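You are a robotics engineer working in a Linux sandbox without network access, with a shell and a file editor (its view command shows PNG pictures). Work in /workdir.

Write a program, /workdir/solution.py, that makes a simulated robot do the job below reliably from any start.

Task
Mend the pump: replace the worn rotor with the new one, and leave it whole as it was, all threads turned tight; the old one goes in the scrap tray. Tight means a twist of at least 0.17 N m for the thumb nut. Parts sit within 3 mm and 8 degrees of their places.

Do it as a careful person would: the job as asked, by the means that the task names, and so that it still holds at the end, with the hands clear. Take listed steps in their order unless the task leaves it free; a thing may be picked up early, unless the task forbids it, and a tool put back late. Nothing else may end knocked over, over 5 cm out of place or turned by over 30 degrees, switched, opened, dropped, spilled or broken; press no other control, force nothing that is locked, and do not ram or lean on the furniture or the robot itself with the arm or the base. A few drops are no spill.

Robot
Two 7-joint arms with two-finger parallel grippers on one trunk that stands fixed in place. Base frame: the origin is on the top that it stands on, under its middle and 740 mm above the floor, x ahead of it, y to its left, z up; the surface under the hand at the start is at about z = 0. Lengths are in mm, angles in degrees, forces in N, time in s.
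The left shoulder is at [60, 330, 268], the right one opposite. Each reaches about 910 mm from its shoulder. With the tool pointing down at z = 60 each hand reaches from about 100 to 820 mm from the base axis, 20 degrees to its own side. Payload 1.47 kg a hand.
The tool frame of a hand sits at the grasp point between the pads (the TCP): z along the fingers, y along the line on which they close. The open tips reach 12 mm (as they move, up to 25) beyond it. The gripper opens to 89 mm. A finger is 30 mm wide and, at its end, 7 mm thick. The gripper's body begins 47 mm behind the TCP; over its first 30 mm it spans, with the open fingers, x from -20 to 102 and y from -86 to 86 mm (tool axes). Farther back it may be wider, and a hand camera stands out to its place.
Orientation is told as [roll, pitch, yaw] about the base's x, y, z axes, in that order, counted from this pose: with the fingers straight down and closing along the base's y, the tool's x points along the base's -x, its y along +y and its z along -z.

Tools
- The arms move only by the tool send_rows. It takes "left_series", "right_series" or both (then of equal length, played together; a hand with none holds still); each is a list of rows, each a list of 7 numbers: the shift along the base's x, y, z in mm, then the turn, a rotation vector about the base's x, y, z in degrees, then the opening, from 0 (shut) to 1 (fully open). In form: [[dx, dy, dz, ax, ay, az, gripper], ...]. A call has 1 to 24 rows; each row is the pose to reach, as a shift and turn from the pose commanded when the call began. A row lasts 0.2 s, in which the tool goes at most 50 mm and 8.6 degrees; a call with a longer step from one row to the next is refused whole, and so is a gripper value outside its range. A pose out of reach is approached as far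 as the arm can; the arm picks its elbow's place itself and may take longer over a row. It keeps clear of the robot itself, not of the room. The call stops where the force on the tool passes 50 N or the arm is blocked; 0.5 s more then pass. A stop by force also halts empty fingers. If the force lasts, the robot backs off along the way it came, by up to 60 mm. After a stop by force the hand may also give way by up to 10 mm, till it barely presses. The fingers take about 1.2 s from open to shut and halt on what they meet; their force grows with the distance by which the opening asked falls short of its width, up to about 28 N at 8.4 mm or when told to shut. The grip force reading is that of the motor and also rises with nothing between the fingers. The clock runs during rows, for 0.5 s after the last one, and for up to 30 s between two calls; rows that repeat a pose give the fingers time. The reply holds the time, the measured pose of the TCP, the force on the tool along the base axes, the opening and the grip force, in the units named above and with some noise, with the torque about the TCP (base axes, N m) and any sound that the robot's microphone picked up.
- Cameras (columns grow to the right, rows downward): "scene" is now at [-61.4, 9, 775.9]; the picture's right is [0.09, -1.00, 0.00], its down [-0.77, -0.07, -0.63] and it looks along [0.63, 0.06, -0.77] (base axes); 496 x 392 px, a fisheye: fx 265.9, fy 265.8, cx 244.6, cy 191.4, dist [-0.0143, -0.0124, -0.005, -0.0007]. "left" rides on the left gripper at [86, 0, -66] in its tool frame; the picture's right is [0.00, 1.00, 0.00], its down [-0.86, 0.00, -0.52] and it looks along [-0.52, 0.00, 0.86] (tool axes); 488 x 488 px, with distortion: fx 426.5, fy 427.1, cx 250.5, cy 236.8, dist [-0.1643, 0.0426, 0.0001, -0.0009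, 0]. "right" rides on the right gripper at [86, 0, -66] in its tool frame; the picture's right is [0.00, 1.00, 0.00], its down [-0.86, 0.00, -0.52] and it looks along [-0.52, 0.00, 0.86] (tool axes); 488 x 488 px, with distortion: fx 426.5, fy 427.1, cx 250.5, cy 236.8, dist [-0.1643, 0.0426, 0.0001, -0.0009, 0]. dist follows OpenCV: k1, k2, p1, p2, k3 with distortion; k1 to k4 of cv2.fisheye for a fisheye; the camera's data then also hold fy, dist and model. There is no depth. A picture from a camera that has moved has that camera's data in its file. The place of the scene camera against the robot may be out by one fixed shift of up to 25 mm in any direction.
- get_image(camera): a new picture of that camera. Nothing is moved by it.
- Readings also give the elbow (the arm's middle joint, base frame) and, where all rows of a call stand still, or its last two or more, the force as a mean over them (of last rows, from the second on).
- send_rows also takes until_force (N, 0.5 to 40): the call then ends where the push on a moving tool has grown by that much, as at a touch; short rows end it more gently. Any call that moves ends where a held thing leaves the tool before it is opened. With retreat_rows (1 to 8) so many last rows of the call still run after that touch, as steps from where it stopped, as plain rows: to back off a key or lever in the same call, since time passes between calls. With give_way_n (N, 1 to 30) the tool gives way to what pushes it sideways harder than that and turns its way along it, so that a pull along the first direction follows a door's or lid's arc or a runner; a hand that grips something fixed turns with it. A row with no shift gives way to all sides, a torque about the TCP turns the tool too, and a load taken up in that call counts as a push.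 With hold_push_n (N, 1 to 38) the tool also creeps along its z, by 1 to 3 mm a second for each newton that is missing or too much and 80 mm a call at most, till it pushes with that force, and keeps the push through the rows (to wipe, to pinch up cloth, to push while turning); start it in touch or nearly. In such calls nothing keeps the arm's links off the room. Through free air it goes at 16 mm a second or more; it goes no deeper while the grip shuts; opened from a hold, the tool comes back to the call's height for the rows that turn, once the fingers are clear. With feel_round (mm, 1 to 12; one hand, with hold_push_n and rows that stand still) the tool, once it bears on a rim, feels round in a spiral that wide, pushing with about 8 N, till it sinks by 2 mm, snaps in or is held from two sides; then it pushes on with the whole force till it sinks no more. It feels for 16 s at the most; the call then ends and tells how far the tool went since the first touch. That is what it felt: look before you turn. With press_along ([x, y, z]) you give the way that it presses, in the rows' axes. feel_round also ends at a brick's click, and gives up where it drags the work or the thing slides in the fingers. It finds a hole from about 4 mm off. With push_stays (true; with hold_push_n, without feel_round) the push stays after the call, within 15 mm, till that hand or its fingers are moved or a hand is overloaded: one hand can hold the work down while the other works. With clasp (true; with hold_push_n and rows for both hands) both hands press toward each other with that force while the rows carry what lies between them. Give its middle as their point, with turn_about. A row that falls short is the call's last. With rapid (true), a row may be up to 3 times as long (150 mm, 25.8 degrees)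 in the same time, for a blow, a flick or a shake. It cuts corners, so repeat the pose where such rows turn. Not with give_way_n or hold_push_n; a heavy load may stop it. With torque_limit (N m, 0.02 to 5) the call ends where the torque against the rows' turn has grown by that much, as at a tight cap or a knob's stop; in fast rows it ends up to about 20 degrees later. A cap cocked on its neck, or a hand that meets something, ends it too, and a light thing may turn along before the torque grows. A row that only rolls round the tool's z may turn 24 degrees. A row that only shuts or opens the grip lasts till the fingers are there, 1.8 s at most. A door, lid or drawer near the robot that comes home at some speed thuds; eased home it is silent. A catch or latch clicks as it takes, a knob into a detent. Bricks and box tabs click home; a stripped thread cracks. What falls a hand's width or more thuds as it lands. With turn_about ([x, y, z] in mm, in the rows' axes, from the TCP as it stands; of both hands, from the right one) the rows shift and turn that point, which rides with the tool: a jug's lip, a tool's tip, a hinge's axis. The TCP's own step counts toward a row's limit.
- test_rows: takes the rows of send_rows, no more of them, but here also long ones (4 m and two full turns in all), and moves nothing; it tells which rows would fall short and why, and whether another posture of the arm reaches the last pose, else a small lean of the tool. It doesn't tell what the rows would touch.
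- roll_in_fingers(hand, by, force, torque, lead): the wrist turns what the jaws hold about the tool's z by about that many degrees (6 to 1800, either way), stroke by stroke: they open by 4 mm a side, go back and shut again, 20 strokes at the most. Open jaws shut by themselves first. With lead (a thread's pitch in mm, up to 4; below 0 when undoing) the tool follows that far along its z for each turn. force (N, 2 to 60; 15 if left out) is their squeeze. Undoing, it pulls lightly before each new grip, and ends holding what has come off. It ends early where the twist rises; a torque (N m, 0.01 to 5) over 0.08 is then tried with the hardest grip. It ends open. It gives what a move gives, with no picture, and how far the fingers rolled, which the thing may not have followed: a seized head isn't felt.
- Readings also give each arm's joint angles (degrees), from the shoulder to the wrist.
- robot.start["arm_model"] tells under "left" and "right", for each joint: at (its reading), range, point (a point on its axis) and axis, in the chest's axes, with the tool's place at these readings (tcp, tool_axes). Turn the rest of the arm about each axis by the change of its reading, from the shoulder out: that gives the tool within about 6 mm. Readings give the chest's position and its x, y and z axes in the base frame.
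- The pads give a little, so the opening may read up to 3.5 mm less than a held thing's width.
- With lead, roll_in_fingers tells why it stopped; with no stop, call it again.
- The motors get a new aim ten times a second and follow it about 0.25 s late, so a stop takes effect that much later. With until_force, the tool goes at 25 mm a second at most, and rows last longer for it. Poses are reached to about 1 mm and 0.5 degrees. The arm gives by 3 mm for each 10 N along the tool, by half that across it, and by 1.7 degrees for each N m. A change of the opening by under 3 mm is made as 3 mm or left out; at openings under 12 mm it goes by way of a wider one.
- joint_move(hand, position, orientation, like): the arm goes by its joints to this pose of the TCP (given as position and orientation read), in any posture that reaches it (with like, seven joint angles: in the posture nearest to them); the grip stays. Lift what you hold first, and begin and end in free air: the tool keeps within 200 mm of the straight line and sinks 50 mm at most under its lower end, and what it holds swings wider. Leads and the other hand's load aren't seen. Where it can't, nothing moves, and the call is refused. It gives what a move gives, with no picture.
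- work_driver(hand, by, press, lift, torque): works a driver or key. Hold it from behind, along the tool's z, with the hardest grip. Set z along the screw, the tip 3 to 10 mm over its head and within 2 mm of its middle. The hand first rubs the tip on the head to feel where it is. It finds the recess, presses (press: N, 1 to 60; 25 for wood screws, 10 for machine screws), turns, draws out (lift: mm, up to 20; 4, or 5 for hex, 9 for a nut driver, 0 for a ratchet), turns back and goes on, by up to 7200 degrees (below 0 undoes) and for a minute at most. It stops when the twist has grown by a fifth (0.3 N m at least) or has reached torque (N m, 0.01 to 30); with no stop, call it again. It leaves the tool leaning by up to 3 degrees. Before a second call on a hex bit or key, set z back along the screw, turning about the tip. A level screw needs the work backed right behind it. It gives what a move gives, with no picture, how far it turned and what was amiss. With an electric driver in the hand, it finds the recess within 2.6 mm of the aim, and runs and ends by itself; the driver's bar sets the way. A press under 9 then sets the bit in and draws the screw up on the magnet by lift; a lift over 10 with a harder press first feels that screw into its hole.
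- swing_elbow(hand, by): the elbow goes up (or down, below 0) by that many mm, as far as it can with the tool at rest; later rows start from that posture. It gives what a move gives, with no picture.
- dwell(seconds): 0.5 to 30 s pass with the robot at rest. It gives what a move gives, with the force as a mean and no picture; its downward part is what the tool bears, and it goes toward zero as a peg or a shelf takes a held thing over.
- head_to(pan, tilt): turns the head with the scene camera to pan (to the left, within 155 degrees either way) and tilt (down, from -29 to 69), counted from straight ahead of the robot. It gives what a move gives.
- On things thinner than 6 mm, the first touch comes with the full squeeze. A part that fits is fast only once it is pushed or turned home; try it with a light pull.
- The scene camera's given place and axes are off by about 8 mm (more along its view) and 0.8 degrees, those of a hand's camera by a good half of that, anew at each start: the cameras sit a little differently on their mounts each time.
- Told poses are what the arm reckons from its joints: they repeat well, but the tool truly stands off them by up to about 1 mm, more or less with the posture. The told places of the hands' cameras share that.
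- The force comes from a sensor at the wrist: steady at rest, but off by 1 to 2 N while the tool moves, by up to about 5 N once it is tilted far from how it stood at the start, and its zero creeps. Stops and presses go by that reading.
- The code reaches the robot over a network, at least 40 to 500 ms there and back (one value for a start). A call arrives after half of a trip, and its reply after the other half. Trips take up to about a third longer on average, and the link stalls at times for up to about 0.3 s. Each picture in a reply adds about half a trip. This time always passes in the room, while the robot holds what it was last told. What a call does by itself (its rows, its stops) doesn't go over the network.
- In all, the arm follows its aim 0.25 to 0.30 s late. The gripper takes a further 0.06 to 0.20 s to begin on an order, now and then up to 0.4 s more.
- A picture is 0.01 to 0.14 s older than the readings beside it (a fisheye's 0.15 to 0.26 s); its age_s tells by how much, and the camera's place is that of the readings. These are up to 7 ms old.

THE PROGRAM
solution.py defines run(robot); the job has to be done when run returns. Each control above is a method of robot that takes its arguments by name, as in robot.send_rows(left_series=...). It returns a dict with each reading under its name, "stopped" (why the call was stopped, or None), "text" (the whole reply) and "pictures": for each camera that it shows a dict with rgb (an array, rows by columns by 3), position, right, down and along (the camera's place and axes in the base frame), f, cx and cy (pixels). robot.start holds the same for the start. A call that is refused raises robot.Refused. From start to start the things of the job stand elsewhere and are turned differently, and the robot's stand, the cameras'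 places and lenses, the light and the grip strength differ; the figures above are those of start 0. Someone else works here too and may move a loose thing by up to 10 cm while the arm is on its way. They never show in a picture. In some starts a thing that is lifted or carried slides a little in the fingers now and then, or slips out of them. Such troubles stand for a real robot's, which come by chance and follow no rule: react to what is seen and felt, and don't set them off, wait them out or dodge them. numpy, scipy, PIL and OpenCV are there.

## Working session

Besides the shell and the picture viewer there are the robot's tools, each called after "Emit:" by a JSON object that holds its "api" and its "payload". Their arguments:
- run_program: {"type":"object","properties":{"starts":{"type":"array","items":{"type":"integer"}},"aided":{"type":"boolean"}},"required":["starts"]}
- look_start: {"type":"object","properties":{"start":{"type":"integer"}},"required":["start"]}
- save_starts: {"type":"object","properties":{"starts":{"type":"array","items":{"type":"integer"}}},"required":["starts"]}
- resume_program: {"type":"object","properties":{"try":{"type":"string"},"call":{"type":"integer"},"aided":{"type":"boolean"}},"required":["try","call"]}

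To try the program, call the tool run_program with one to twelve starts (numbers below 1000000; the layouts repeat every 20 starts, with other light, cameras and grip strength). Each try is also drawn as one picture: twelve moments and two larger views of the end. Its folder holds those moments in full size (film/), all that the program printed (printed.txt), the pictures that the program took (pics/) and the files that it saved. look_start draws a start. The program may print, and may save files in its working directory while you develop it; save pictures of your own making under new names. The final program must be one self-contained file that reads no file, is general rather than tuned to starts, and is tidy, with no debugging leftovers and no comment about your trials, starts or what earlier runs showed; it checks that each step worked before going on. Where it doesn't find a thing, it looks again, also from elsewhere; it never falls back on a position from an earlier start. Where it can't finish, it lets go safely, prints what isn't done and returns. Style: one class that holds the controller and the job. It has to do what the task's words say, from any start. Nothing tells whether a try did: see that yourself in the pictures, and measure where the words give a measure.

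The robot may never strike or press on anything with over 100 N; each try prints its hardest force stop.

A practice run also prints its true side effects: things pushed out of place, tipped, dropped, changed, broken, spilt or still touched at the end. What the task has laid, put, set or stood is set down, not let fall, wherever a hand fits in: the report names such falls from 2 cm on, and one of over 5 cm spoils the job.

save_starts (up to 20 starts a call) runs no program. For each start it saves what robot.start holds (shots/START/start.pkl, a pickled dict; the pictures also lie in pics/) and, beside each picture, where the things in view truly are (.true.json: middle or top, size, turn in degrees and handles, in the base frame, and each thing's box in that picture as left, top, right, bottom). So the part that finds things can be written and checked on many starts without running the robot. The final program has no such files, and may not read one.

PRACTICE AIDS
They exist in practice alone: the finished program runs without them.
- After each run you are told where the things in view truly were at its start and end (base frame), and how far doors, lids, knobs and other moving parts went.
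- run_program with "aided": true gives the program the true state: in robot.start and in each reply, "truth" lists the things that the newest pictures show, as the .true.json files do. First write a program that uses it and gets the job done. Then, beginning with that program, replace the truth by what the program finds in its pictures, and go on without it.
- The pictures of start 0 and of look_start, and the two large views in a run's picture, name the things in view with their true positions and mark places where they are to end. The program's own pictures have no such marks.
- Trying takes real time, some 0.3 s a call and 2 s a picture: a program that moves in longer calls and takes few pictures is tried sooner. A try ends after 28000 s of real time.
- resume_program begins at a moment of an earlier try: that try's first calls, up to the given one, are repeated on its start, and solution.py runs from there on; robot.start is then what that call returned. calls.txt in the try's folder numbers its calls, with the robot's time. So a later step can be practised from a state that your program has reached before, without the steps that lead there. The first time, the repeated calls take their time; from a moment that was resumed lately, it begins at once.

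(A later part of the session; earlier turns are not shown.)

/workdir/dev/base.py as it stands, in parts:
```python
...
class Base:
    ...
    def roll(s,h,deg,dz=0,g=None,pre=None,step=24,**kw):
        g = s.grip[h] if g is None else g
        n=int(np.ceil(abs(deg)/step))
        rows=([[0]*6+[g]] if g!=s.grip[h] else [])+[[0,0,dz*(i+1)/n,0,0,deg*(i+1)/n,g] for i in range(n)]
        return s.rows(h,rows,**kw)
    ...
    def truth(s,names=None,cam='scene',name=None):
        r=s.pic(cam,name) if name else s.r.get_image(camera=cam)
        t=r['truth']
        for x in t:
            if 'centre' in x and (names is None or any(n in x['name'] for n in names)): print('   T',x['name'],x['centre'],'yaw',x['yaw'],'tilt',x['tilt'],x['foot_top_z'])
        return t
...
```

View /workdir/dev/a.png

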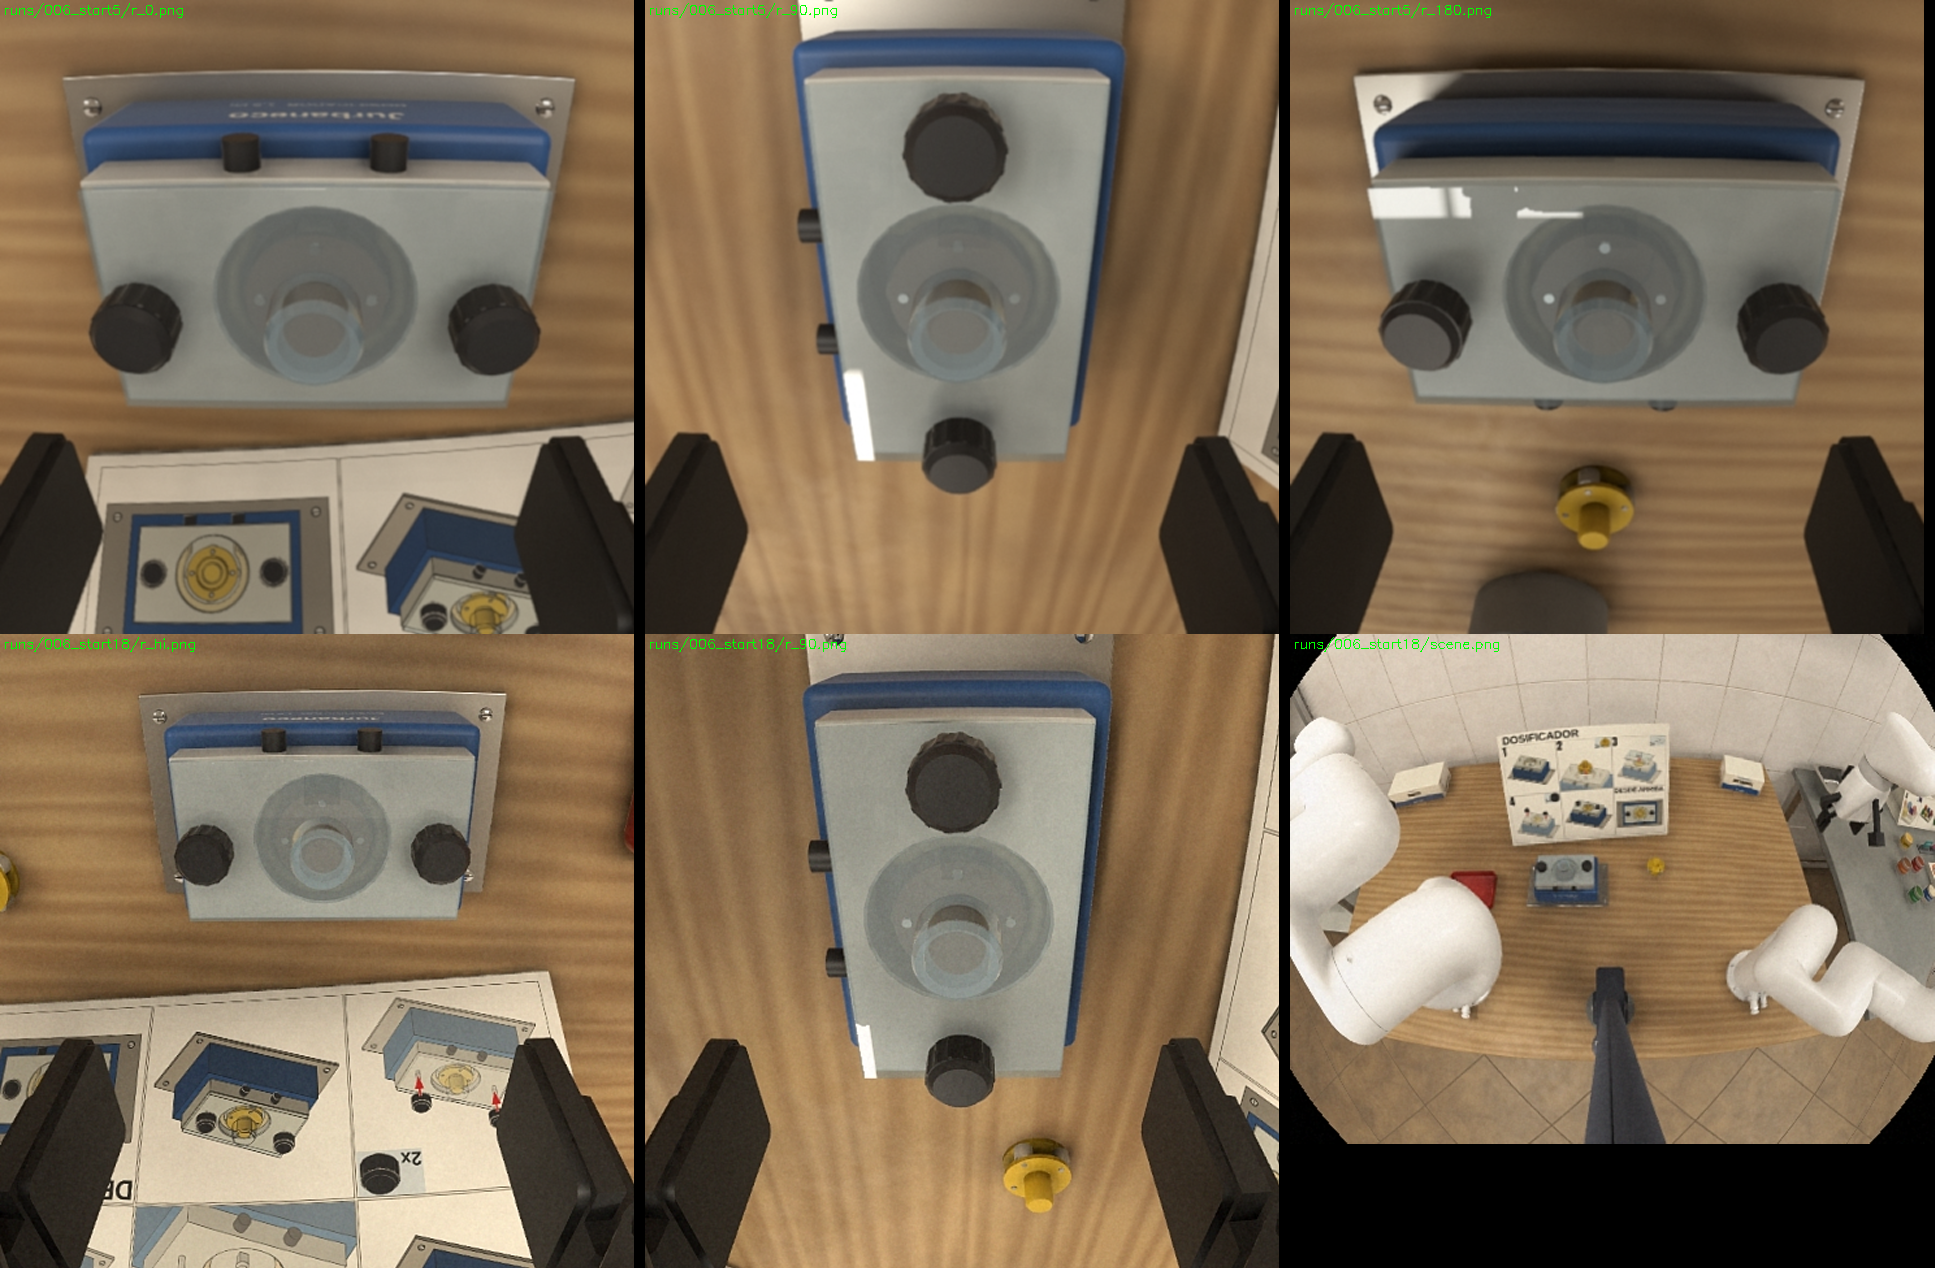

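View /workdir/dev/b.png

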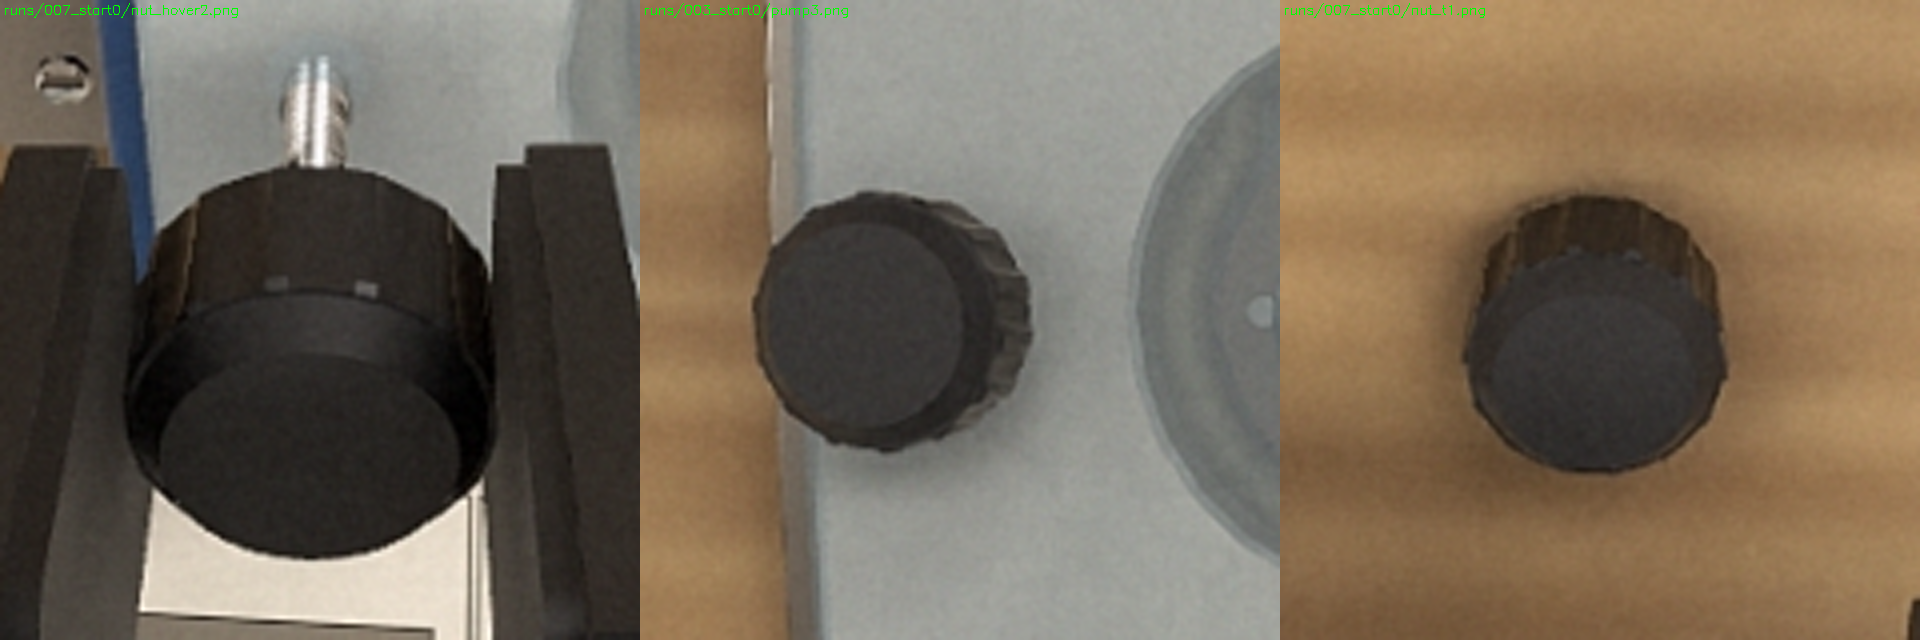

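```bash
cd /workdir; cat > dev/vis.py <<'EOF'
import cv2, numpy as np, pickle, glob
from scipy.spatial.transform import Rotation

def ring(radius, z, x=0.0, y=0.0, n=40):
    a = np.linspace(0, 2*np.pi, n, endpoint=False)
    return np.c_[x + radius*np.cos(a), y + radius*np.sin(a), np.full(n, float(z))]
def slab(hx, hy, z0, z1):
    return np.array([[x, y, z] for x in (-hx, hx) for y in (-hy, hy) for z in (z0, z1)], float)
def pose(p=(0,0,0), rpy=(0,0,0)):
    T = np.eye(4); T[:3,:3] = Rotation.from_euler('xyz', rpy, degrees=True).as_matrix(); T[:3,3] = p; return T
def apply(T, X): return X @ T[:3,:3].T + T[:3,3]
def project(view, X):
    xy = X[:, :2] / np.maximum(X[:, 2:], 1e-3)
    r2 = (xy**2).sum(1); k = view['dist']
    if view['model'] == 'fisheye':
        r = np.sqrt(r2) + 1e-9; a = np.arctan(r)
        xy = xy * (a*(1 + k[0]*a**2 + k[1]*a**4 + k[2]*a**6 + k[3]*a**8) / r)[:, None]
    else:
        x, y = xy.T
        xy = xy * (1 + k[0]*r2 + k[1]*r2**2 + k[4]*r2**3)[:, None] + np.c_[2*k[2]*x*y + k[3]*(r2 + 2*x*x), k[2]*(r2 + 2*y*y) + 2*k[3]*x*y]
    return xy * [view['f'], view['fy']] + [view['cx'], view['cy']]
def load(f):
    v = pickle.load(open(f,'rb'))
    T = np.eye(4); T[:3,:3] = Rotation.from_matrix(np.array([v['right'], v['down'], v['along']]).T).as_matrix(); T[:3,3] = v['position']
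    v['told'] = T; v['file']=f
    rgb = v['rgb'].astype(np.float32)
    r,g,b = cv2.split(cv2.GaussianBlur(rgb,(0,0),0.8))
    wood = (r > 1.12*g) & (r < 1.55*g) & (b > 0.45*g) & (b < 0.82*g) & (g > 40)
    R,G,B = (np.median(c[wood]) for c in (r,g,b))
    v['wood']=(R,G,B,wood.mean())
    v['ch'] = {'light': (r+2*g+b)/(R+2*G+B), 'blue': b/B - g/G, 'red': r/R - g/G}
    return v
def sample(img, P):
    return cv2.remap(img, P[...,0].astype(np.float32), P[...,1].astype(np.float32), cv2.INTER_LINEAR, borderMode=cv2.BORDER_REPLICATE)
def hull(X):
    xy = (X[:,:2]/np.maximum(X[:,2:],1.0)).astype(np.float32)
    return cv2.convexHull(xy*1000, returnPoints=False).ravel(), xy
def outline(view, T, shape, gap=4.0):
    H = {k: hull(apply(T, s[0])) for k, s in shape.items()}
    out=[]
    for k,(V,ch,sign,hid) in shape.items():
        if ch is None: continue
        i, xy = H[k]; j = np.roll(i,-1)
        L = np.linalg.norm(xy[j]-xy[i],axis=1)*view['f']; c = np.r_[0,np.cumsum(L)]
        s = np.linspace(0,c[-1],int(np.clip(c[-1]/gap,10,160)),endpoint=False)+1e-3
        e = np.searchsorted(c,s)-1; t=((s-c[e])/L[e])[:,None]
        a,b=i[e],j[e]
        X = apply(T, V[a]*(1-t)+V[b]*t); d=(V[b]-V[a])@T[:3,:3].T; d/=np.linalg.norm(d,axis=1)[:,None]
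        P = project(view,X); D=project(view,X+0.2*d)-P; D/=np.linalg.norm(D,axis=1)[:,None]
        n=np.c_[D[:,1],-D[:,0]]
        q=X[:,:2]/X[:,2:]
        ok=(P>4).all(1)&(P<483).all(1)&(np.abs(q)<0.8).all(1)
        for o in hid:
            poly=H[o][1][H[o][0]]; ed=np.roll(poly,-1,0)-poly; ed/=np.linalg.norm(ed,axis=1)[:,None]+1e-12
            ok&=((q[:,None]-poly)*np.c_[ed[:,1],-ed[:,0]]).sum(2).max(1)*view['f']>3
        if ok.any(): out.append(dict(k=k,a=a[ok],b=b[ok],t=t[ok],P=P[ok],n=n[ok],ch=ch,sign=sign))
    return out
def edges(view, o, reach):
    s=np.arange(-reach-1.5,reach+1.6,0.5)
    G=o['P'][:,None]+s[None,:,None]*o['n'][:,None]
    tang=np.c_[-o['n'][:,1],o['n'][:,0]][:,None]
    g=0
    for ch in o['ch']:
        prof=sum(sample(view['ch'][ch],G+u*tang) for u in (-1,0,1))/3
        d=prof[:,:-4]-prof[:,4:]
        g=g+(np.maximum(d*o['sign'],0) if o['sign'] else np.abs(d))**2
    g=np.sqrt(g); s=s[2:-2]
    peak=(g[:,1:-1]>=g[:,:-2])&(g[:,1:-1]>=g[:,2:])
    k=(g[:,1:-1]*peak*np.exp(-0.5*(s[1:-1]/reach)**2)).argmax(1)+1; r=np.arange(len(k))
    l,m,h=g[r,k-1],g[r,k],g[r,k+1]
    off=s[k]+0.5*np.clip(0.5*(l-h)/np.minimum(l-2*m+h,-1e-6),-1,1)
    return o['P']+off[:,None]*o['n'], np.clip((m-0.03)/0.1,0,1)*peak[r,k-1]
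def fit(x, scene, sigma, reaches=(12,8,5,3,3,2)):
    """scene(x) -> list of (view, T cam<-obj, shape)"""
    x=np.array(x,float); x0=x.copy(); sigma=np.array(sigma,float)
    for reach in reaches:
        S=scene(x); O=[]
        for m,(v,T,sh) in enumerate(S):
            for o in outline(v,T,sh):
                o['Q'],o['w']=edges(v,o,reach); o['m']=m; O.append(o)
        w0=np.concatenate([o['w'] for o in O])
        def res(x):
            S=scene(x); r=[]
            for o in O:
                v,T,sh=S[o['m']]; V=sh[o['k']][0]
                r.append(((project(v,apply(T,V[o['a']]*(1-o['t'])+V[o['b']]*o['t']))-o['Q'])*o['n']).sum(1))
            return np.concatenate(r)
        r=res(x); J=np.array([(res(x+0.01*e)-r)/0.01 for e in np.eye(len(x))]).T
        dx=np.zeros(len(x))
        for it in range(8):
            rr=r+J@dx; w=w0/(1+(rr/max(0.5,reach/4))**2)**2
            dx=-np.linalg.solve(J.T@(w[:,None]*J)+np.diag(1/sigma**2), J.T@(w*r)+(x-x0)/sigma**2)
        x=x+dx
    rr=r+J@dx; i=0
    for o in O: o['r']=rr[i:i+len(o['w'])]; i+=len(o['w'])
    cov=np.linalg.inv(J.T@(w[:,None]*J)+np.diag(1/sigma**2))
    return x,O,np.sqrt(np.diag(cov))
def draw(v,O,m,sc=2):
    im=cv2.resize(v['rgb'][:,:,::-1],None,fx=sc,fy=sc,interpolation=cv2.INTER_CUBIC)
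    for o in O:
        if o['m']!=m: continue
        for p,r,w in zip(o['P'],o['r'],o['w']):
            cv2.circle(im,tuple(int(round(c)) for c in (p+0.5)*sc-0.5),1,(0,255,0) if abs(r)<1 and w>0.3 else (0,0,255),-1)
    return im
EOF
cat > dev/dims1.py <<'EOF'
import sys; sys.path.insert(0,'dev')
from vis import *
sets=[]
for s in (5,11,15,18):
    t={x['name']:x for x in pickle.load(open(f'runs/006_start{s}/truth.pkl','rb'))}
    P=t['pump cover']['centre'][:2]
    sets.append((s,'r',P,[load(f'runs/006_start{s}/r_{n}.pkl') for n in ('hi','0','90','180')]))
    if s in(5,11): sets.append((s,'l',P,[load(f'runs/006_start{s}/l_{n}.pkl') for n in ('0','90','180')]))
print([np.round(v['wood'],2) for S in sets for v in S[3][:2]])
def shape(d):
    nut=lambda y: np.vstack([ring(d[0],79,0,y),ring(d[0],d[1],0,y),ring(d[2],98,0,y)])
    return {'n1':(nut(-52),['light'],-1,[]),'n2':(nut(52),['light'],-1,[]),
     'knob':(np.vstack([ring(14,79),ring(14,99)]),None,0,[]),
     'body':(slab(48,74,2,56),None,0,[]),'head':(slab(40,67,54,79),None,0,[]),
     'rim':(ring(d[3],74),['light'],-1,['knob','n1','n2']),
     'plate':(slab(d[4],d[5],0,d[6]),['blue'],1,['body','head','n1','n2'])}
d0=[12.2,93.5,9.5,31,55,85,3]
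inv=np.linalg.inv
def coarse(v,T,sh):
    O=outline(v,T,sh); best=0
    sft=np.mgrid[-50:51:2,-50:51:2].reshape(2,-1).T
    for o in O:
        im=cv2.GaussianBlur(v['ch'][o['ch'][0]],(0,0),1.5)
        G=o['P'][None]+sft[:,None]
        best=best+np.clip(o['sign']*(sample(im,G-3*o['n'])-sample(im,G+3*o['n'])),-0.2,0.2).sum(1)
    return sft[best.argmax()]
X=[]
for s,h,P,V in sets:
    v=V[-3]; T=inv(v['told'])@pose([*P,0]); sh=shape(d0)
    c=coarse(v,T,sh); x0=np.zeros(9); x0[:2]=-c*170/426
    sc=lambda x:[(v,inv(v['told']@pose(x[:3],x[3:6]))@pose([P[0]+x[6],P[1]+x[7],0],[0,0,x[8]]),sh) for v in V]
    x,O,sd=fit(x0,sc,[10]*3+[1]*3+[10,10,5],(16,12,8,5,3,3))
    print(s,h,c,np.round(x,2),np.round(sd,2)); X.append(x)
def scene(x):
    sh=shape(x[:7]); out=[]
    for i,(s,h,P,V) in enumerate(sets):
        y=x[7+9*i:16+9*i]
        out+=[(v,inv(v['told']@pose(y[:3],y[3:6]))@pose([P[0]+y[6],P[1]+y[7],0],[0,0,y[8]]),sh) for v in V]
    return out
x,O,sd=fit(np.r_[d0,np.concatenate(X)],scene,[10]*7+([10]*3+[1]*3+[10,10,5])*len(sets),(12,8,8,5,3,3,2))
np.set_printoptions(suppress=True,linewidth=200)
print(np.round(x[:7],2),np.round(sd[:7],2)); print(np.round(x[7:].reshape(-1,9),2))
S=scene(x)
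cv2.imwrite('dev/a.png',np.vstack([np.hstack([draw(S[m][0],O,m,1.3) for m in ms]) for ms in ((1,2,3),(7,9,10))]))
for k in ('n1','n2','rim','plate'):
    r=np.concatenate([o['r'][o['w']>0.3] for o in O if o['k']==k]); print(k,len(r),np.median(r),np.median(np.abs(r)))
EOF
time python3 dev/dims1.py
```

```text
[array([128.45,  97.52,  64.84,   0.39]), array([133.95, 102.59,  69.6 ,   0.33]), array([153.02, 117.4 ,  81.7 ,   0.34]), array([154.82, 119.29,  83.59,   0.46]), array([150.69, 123.23,  90.57,   0.39]), array([154.51, 126.8 ,  94.03,   0.3 ]), array([170.49, 132.52,  95.6 ,   0.31]), array([162.09, 125.7 ,  90.93,   0.45]), array([132.05, 101.95,  69.5 ,   0.49]), array([146.5 , 113.79,  78.66,   0.42]), array([142.18, 107.79,  70.81,   0.41]), array([136.77, 104.56,  69.29,   0.37])]
5 r [-10   6] [ 3.91 -5.4   4.14 -1.24 -0.09 -0.03  0.32  0.02 -0.1 ] [1.52 0.14 0.13 0.04 0.5  0.82 0.04 0.04 0.96]
5 l [ 4 -2] [-1.84 -6.27  1.71 -1.96  0.01 -0.11 -0.3  -0.13  0.09] [1.53 0.18 0.13 0.05 0.5  0.82 0.03 0.04 0.95]
11 r [4 2] [-4.11 -5.29  5.81 -1.6   0.6   0.18  0.36 -0.8  -0.06] [1.47 0.13 0.13 0.04 0.5  0.83 0.04 0.04 0.96]
11 l [  6 -10] [-3.71 -4.33 -1.52 -2.86  0.28  0.07  1.17 -0.62  0.48] [1.53 0.19 0.14 0.05 0.5  0.83 0.04 0.05 0.96]
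15 r [-2  2] [ 2.17 -6.88 -2.84 -1.66 -0.36 -0.26 -0.13  0.17 -0.19] [1.6  0.16 0.14 0.04 0.5  0.82 0.05 0.04 0.96]
18 r [-14  -2] [ 4.39 -5.65 -8.75 -1.75  0.05 -0.11  0.25  0.86  0.41] [1.56 0.19 0.17 0.04 0.49 0.81 0.05 0.05 0.94]
[12.26 94.29  9.1  31.7  59.24 85.46  4.48] [0.02 0.07 0.08 0.02 0.06 0.23 0.47]
[[  4.48  -2.53   3.36  -0.03  -0.24  -0.1    0.39  -0.05  -0.18]
 [ -2.2    0.16   0.61   0.5    0.12   0.06  -0.23  -0.28  -0.03]
 [ -3.68  -2.3    5.24  -0.35   0.45  -0.08   0.43  -0.77   0.17]
 [ -3.25   2.38  -2.48  -0.38   0.17  -0.11   1.19  -0.54   0.55]
 [  2.75  -3.63  -3.53  -0.4   -0.51  -0.16   0.04   0.07  -0.4 ]
 [  3.28   0.18 -12.28  -0.06   0.16  -0.05  -0.93   0.32   0.38]]
n1 883 0.03118494976082474 0.3222595534018516
n2 919 0.06829296083486536 0.34043103042293604
rim 1819 0.07512889856341685 0.34561409100862434
plate 921 -0.006078231497423273 0.1767532008797059
real	0m4.593s
user	0m5.223s
sys	0m0.284s
```

View /workdir/dev/a.png

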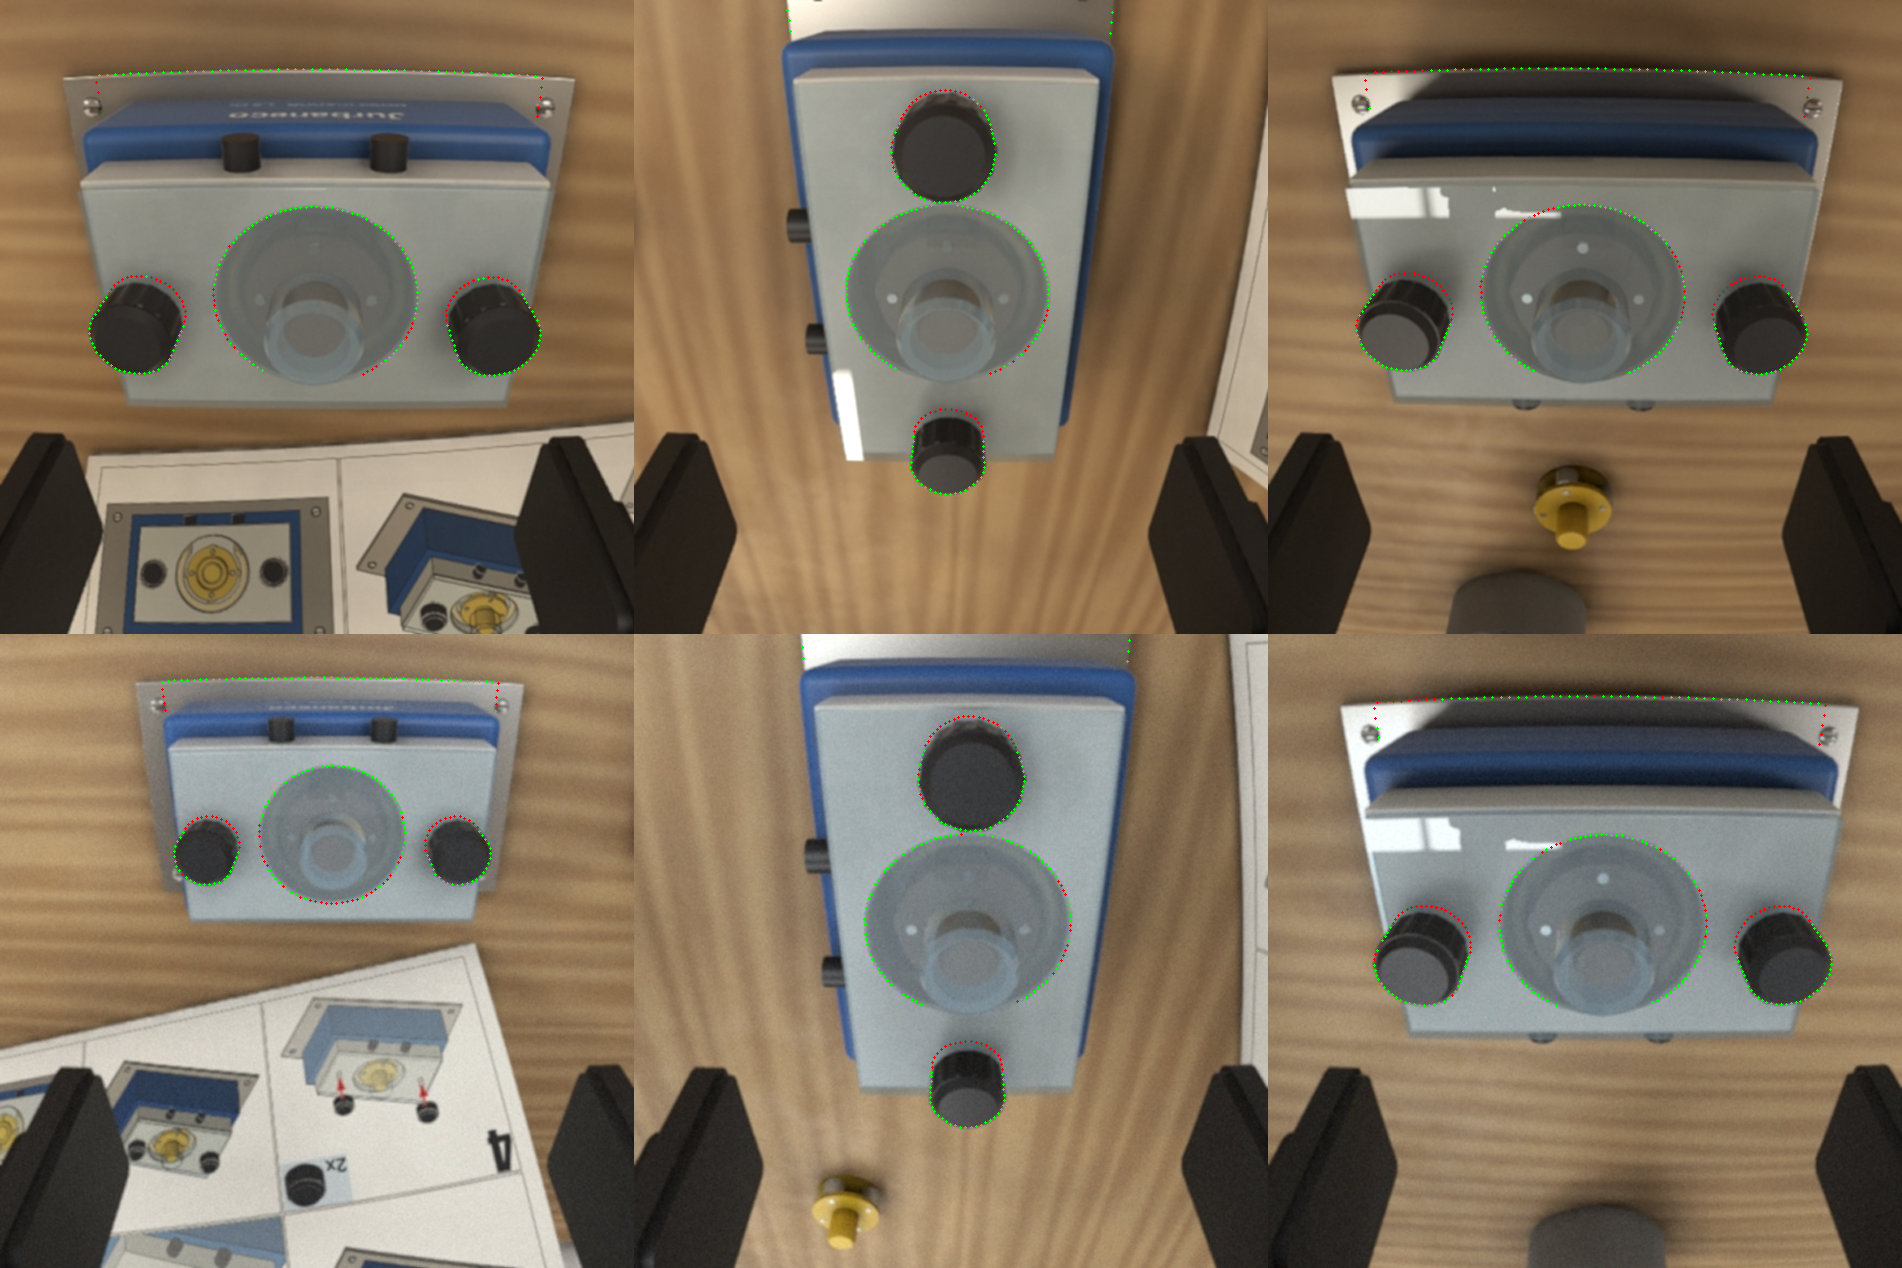

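```bash
cd /workdir; sed -i 's/ring(d\[0\],79,0,y),ring(d\[0\],d\[1\],0,y)/ring(d[0],d[7],0,y),ring(d[0],d[1],0,y)/; s/d0=\[12.2,93.5,9.5,31,55,85,3\]/d0=[12.2,94.3,9.1,31.7,59.5,95,3,83]/; s/x\[:7\]/x[:8]/g; s/sd\[:7\]/sd[:8]/; s/x\[7+9\*i:16+9\*i\]/x[8+9*i:17+9*i]/; s/\[10\]\*7+/[10]*8+/; s/x\[7:\]/x[8:]/' dev/dims1.py; python3 dev/dims1.py | tail -11
cat > dev/dims2.py <<'EOF'
import sys; sys.path.insert(0,'dev')
from vis import *
np.set_printoptions(suppress=True,linewidth=200)
inv=np.linalg.inv
def coarse(v,T,sh,R=50):
    O=outline(v,T,sh); best=0
    sft=np.mgrid[-R:R+1:2,-R:R+1:2].reshape(2,-1).T
    for o in O:
        im=cv2.GaussianBlur(v['ch'][o['ch'][0]],(0,0),1.5)
        G=o['P'][None]+sft[:,None]
        best=best+np.clip(o['sign']*(sample(im,G-3*o['n'])-sample(im,G+3*o['n'])),-0.2,0.2).sum(1)
    return sft[best.argmax()]
def opened(d):
    return {'body':(slab(50,76,2,56),None,0,[]),'head':(slab(d[0],d[1],54,74),None,0,[]),
     'stem':(np.vstack([ring(9,74),ring(9,92)]),None,0,[]),
     'top':(slab(d[0],d[1],74,74.01),['light'],1,[]),
     'rim':(ring(d[2],74),['light'],-1,['stem']),
     'plate':(slab(d[3],d[4],0,3),['blue'],1,['body','head'])}
def rotor(d):
    sh={'stem':(np.vstack([ring(d[0],d[2]),ring(d[0],d[5]),ring(d[6],36)]),['blue'],-1,['disc','foot']),
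        'stem0':(np.vstack([ring(d[0],d[2]),ring(d[0],d[5]),ring(d[6],36)]),None,-1,[]),
        'disc':(np.vstack([ring(d[1],d[2]-2),ring(d[1],d[2])]),['blue'],-1,['stem0','foot']),
        'foot':(np.vstack([ring(d[1],0),ring(d[1],2)]),['blue'],-1,['stem0','disc'])}
    for i,(x,y) in enumerate(((1,0),(0,1),(-1,0),(0,-1))): sh['pin%d'%i]=(ring(d[4],d[2],x*d[3],y*d[3],12),['blue'],1,['stem0'])
    return sh
def cover(d):
    return {'plate':(slab(d[0],d[1],0,5),['blue'],1,['knob0']),'knob0':(np.vstack([ring(14,5),ring(14,25)]),None,0,[]),
      'knob':(np.vstack([ring(d[2],d[5]),ring(d[3],25)]),['blue'],1,[]),
      'h1':(ring(d[4],2.5,0,52,12),['blue'],-1,[]),'h2':(ring(d[4],2.5,0,-52,12),['blue'],-1,[])}
D=[39,66,31.7,59.5,95, 9,22,16,17,2,34.5,8, 39,66,14,13,3.2,23]
sets=[(0,[310,0],[f'005_start0/{n}' for n in 'nocover empty0 empty1 empty2 empty3'.split()],
   [(f'003_start0/rot{n}',[305,-200,0],78) for n in (1,2,3,4)],[]),
 (3,[360,0],['007_start3/nocover','007_start3/r6'],[('007_start3/r0',[431,-259,0],-118),('007_start3/r6',[360,0,56],0)],[('007_start3/'+n,[291,-190,0],0) for n in ('c3','c4','c5')]),
 (8,[310,0],['007_start8/nocover'],[],[('007_start8/'+n,[200,-200,0],0) for n in ('c3','c4','c5')])]
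L=lambda f:load('runs/'+f+'.pkl')
sets=[(s,P,[L(f) for f in a],[(L(f),p,y) for f,p,y in b],[(L(f),p,y) for f,p,y in c]) for s,P,a,b,c in sets]
X=[]
for s,P,V,_,_ in sets:
    sh=opened(D); v=V[0]
    c=coarse(v,inv(v['told'])@pose([*P,0]),sh); x0=np.zeros(9); x0[:2]=-c*170/426
    sc=lambda x:[(v,inv(v['told']@pose(x[:3],x[3:6]))@pose([P[0]+x[6],P[1]+x[7],0],[0,0,x[8]]),sh) for v in V]
    x,O,sd=fit(x0,sc,[10]*3+[1]*3+[.2,.2,.1],(24,16,12,8,5,3,3)); print(s,c,np.round(x,2)); X.append(x)
n=len(D); N=sum(len(S[3])+len(S[4]) for S in sets)
def scene(x):
    out=[]; e=x[n+27:].reshape(-1,3); k=0
    for i,(s,P,V,Rr,C) in enumerate(sets):
        y=x[n+9*i:n+9+9*i]; M=pose(y[:3],y[3:6])
        out+=[(v,inv(v['told']@M)@pose([P[0]+y[6],P[1]+y[7],0],[0,0,y[8]]),opened(x)) for v in V]
        for items,sh in ((Rr,rotor(x[5:12])),(C,cover(x[12:18]))):
            for v,p,a in items:
                out.append((v,inv(v['told']@M)@pose(np.add(p,[*e[k,:2],0]),[0,0,a+e[k,2]]),sh)); k+=1
    return out
x,O,sd=fit(np.r_[D,np.concatenate(X),np.zeros(3*N)],scene,[5]*n+([10]*3+[1]*3+[.2,.2,.1])*3+[1,1,1]*N,(8,8,5,5,3,3,2))
print(np.round(x[:n],2),np.round(sd[:n],2)); print(np.round(x[n:n+27].reshape(-1,9),2)); print(np.round(x[n+27:].reshape(-1,3),2))
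S=scene(x)
cv2.imwrite('dev/a.png',np.vstack([np.hstack([draw(S[m][0],O,m,1.3) for m in ms]) for ms in ((0,6,8),(11,14,19))]))
EOF
python3 dev/dims2.py
```

```text
[12.26 94.39  9.18 31.73 59.42 99.65  3.43 83.15] [0.02 0.07 0.08 0.02 0.05 0.17 0.41 0.08]
[[  4.47  -2.4    3.15   0.02  -0.23  -0.25   0.39  -0.03  -0.01]
 [ -2.07   0.54   0.43   0.61   0.07   0.2   -0.23  -0.31  -0.18]
 [ -3.25  -2.14   5.08  -0.29   0.3    0.17   0.43  -0.79  -0.12]
 [ -3.15   2.72  -2.77  -0.28   0.15  -0.23   1.18  -0.55   0.67]
 [  3.76  -3.33  -3.62  -0.31  -0.84   0.42   0.03   0.05  -1.09]
 [  5.14   0.73 -12.59   0.05  -0.45   0.76  -0.99   0.23  -0.64]]
n1 1129 0.001983816662256048 0.25221573454508656
n2 1164 0.020836949633668004 0.2773639674697409
rim 1815 0.08136364518285805 0.34052534543687885
plate 1452 -0.007832035606740695 0.2137915870717917
0 [-10  -8] [ 4.43  7.52  6.78  1.19 -0.17  0.32  0.18  0.9  -0.04]
3 [10  0] [-2.52  3.01  1.88  1.06 -0.43  0.32  0.   -0.    0.01]
8 [-2 -8] [ 0.57  6.99 -0.41  1.04  0.01 -0.49 -0.    0.   -0.  ]
[39.71 66.54 30.5  59.13 99.64  8.93 21.8  16.27 17.49  1.65 33.26  7.59 38.08 65.68 13.93 11.56  2.46 20.79] [0.07 0.1  0.05 0.1  0.14 0.11 0.05 0.13 0.06 0.04 0.46 0.11 0.07 0.09 0.05 0.11 0.1  0.14]
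[[ 4.79  4.38  4.94  0.26 -0.32  0.25 -0.34  0.67  0.01]
 [-0.91 -0.07  0.12  0.08 -0.56  0.26 -0.02 -0.04  0.02]
 [ 0.41  3.97 -2.28  0.1   0.04 -0.48 -0.1  -0.03 -0.  ]]
[[-0.61  0.65  0.16]
 [-0.48  0.74 -0.17]
 [-0.61  0.7   0.24]
 [-0.28  1.06 -0.4 ]
 [-0.42  0.15 -0.18]
 [ 0.11 -0.39 -0.2 ]
 [ 0.4   0.51 -0.07]
 [ 0.23  0.55 -0.05]
 [ 0.29 -0.12 -0.2 ]
 [ 0.79  0.29 -0.01]
 [ 0.83  0.25 -0.01]
 [ 0.74 -0.61 -0.07]]
```

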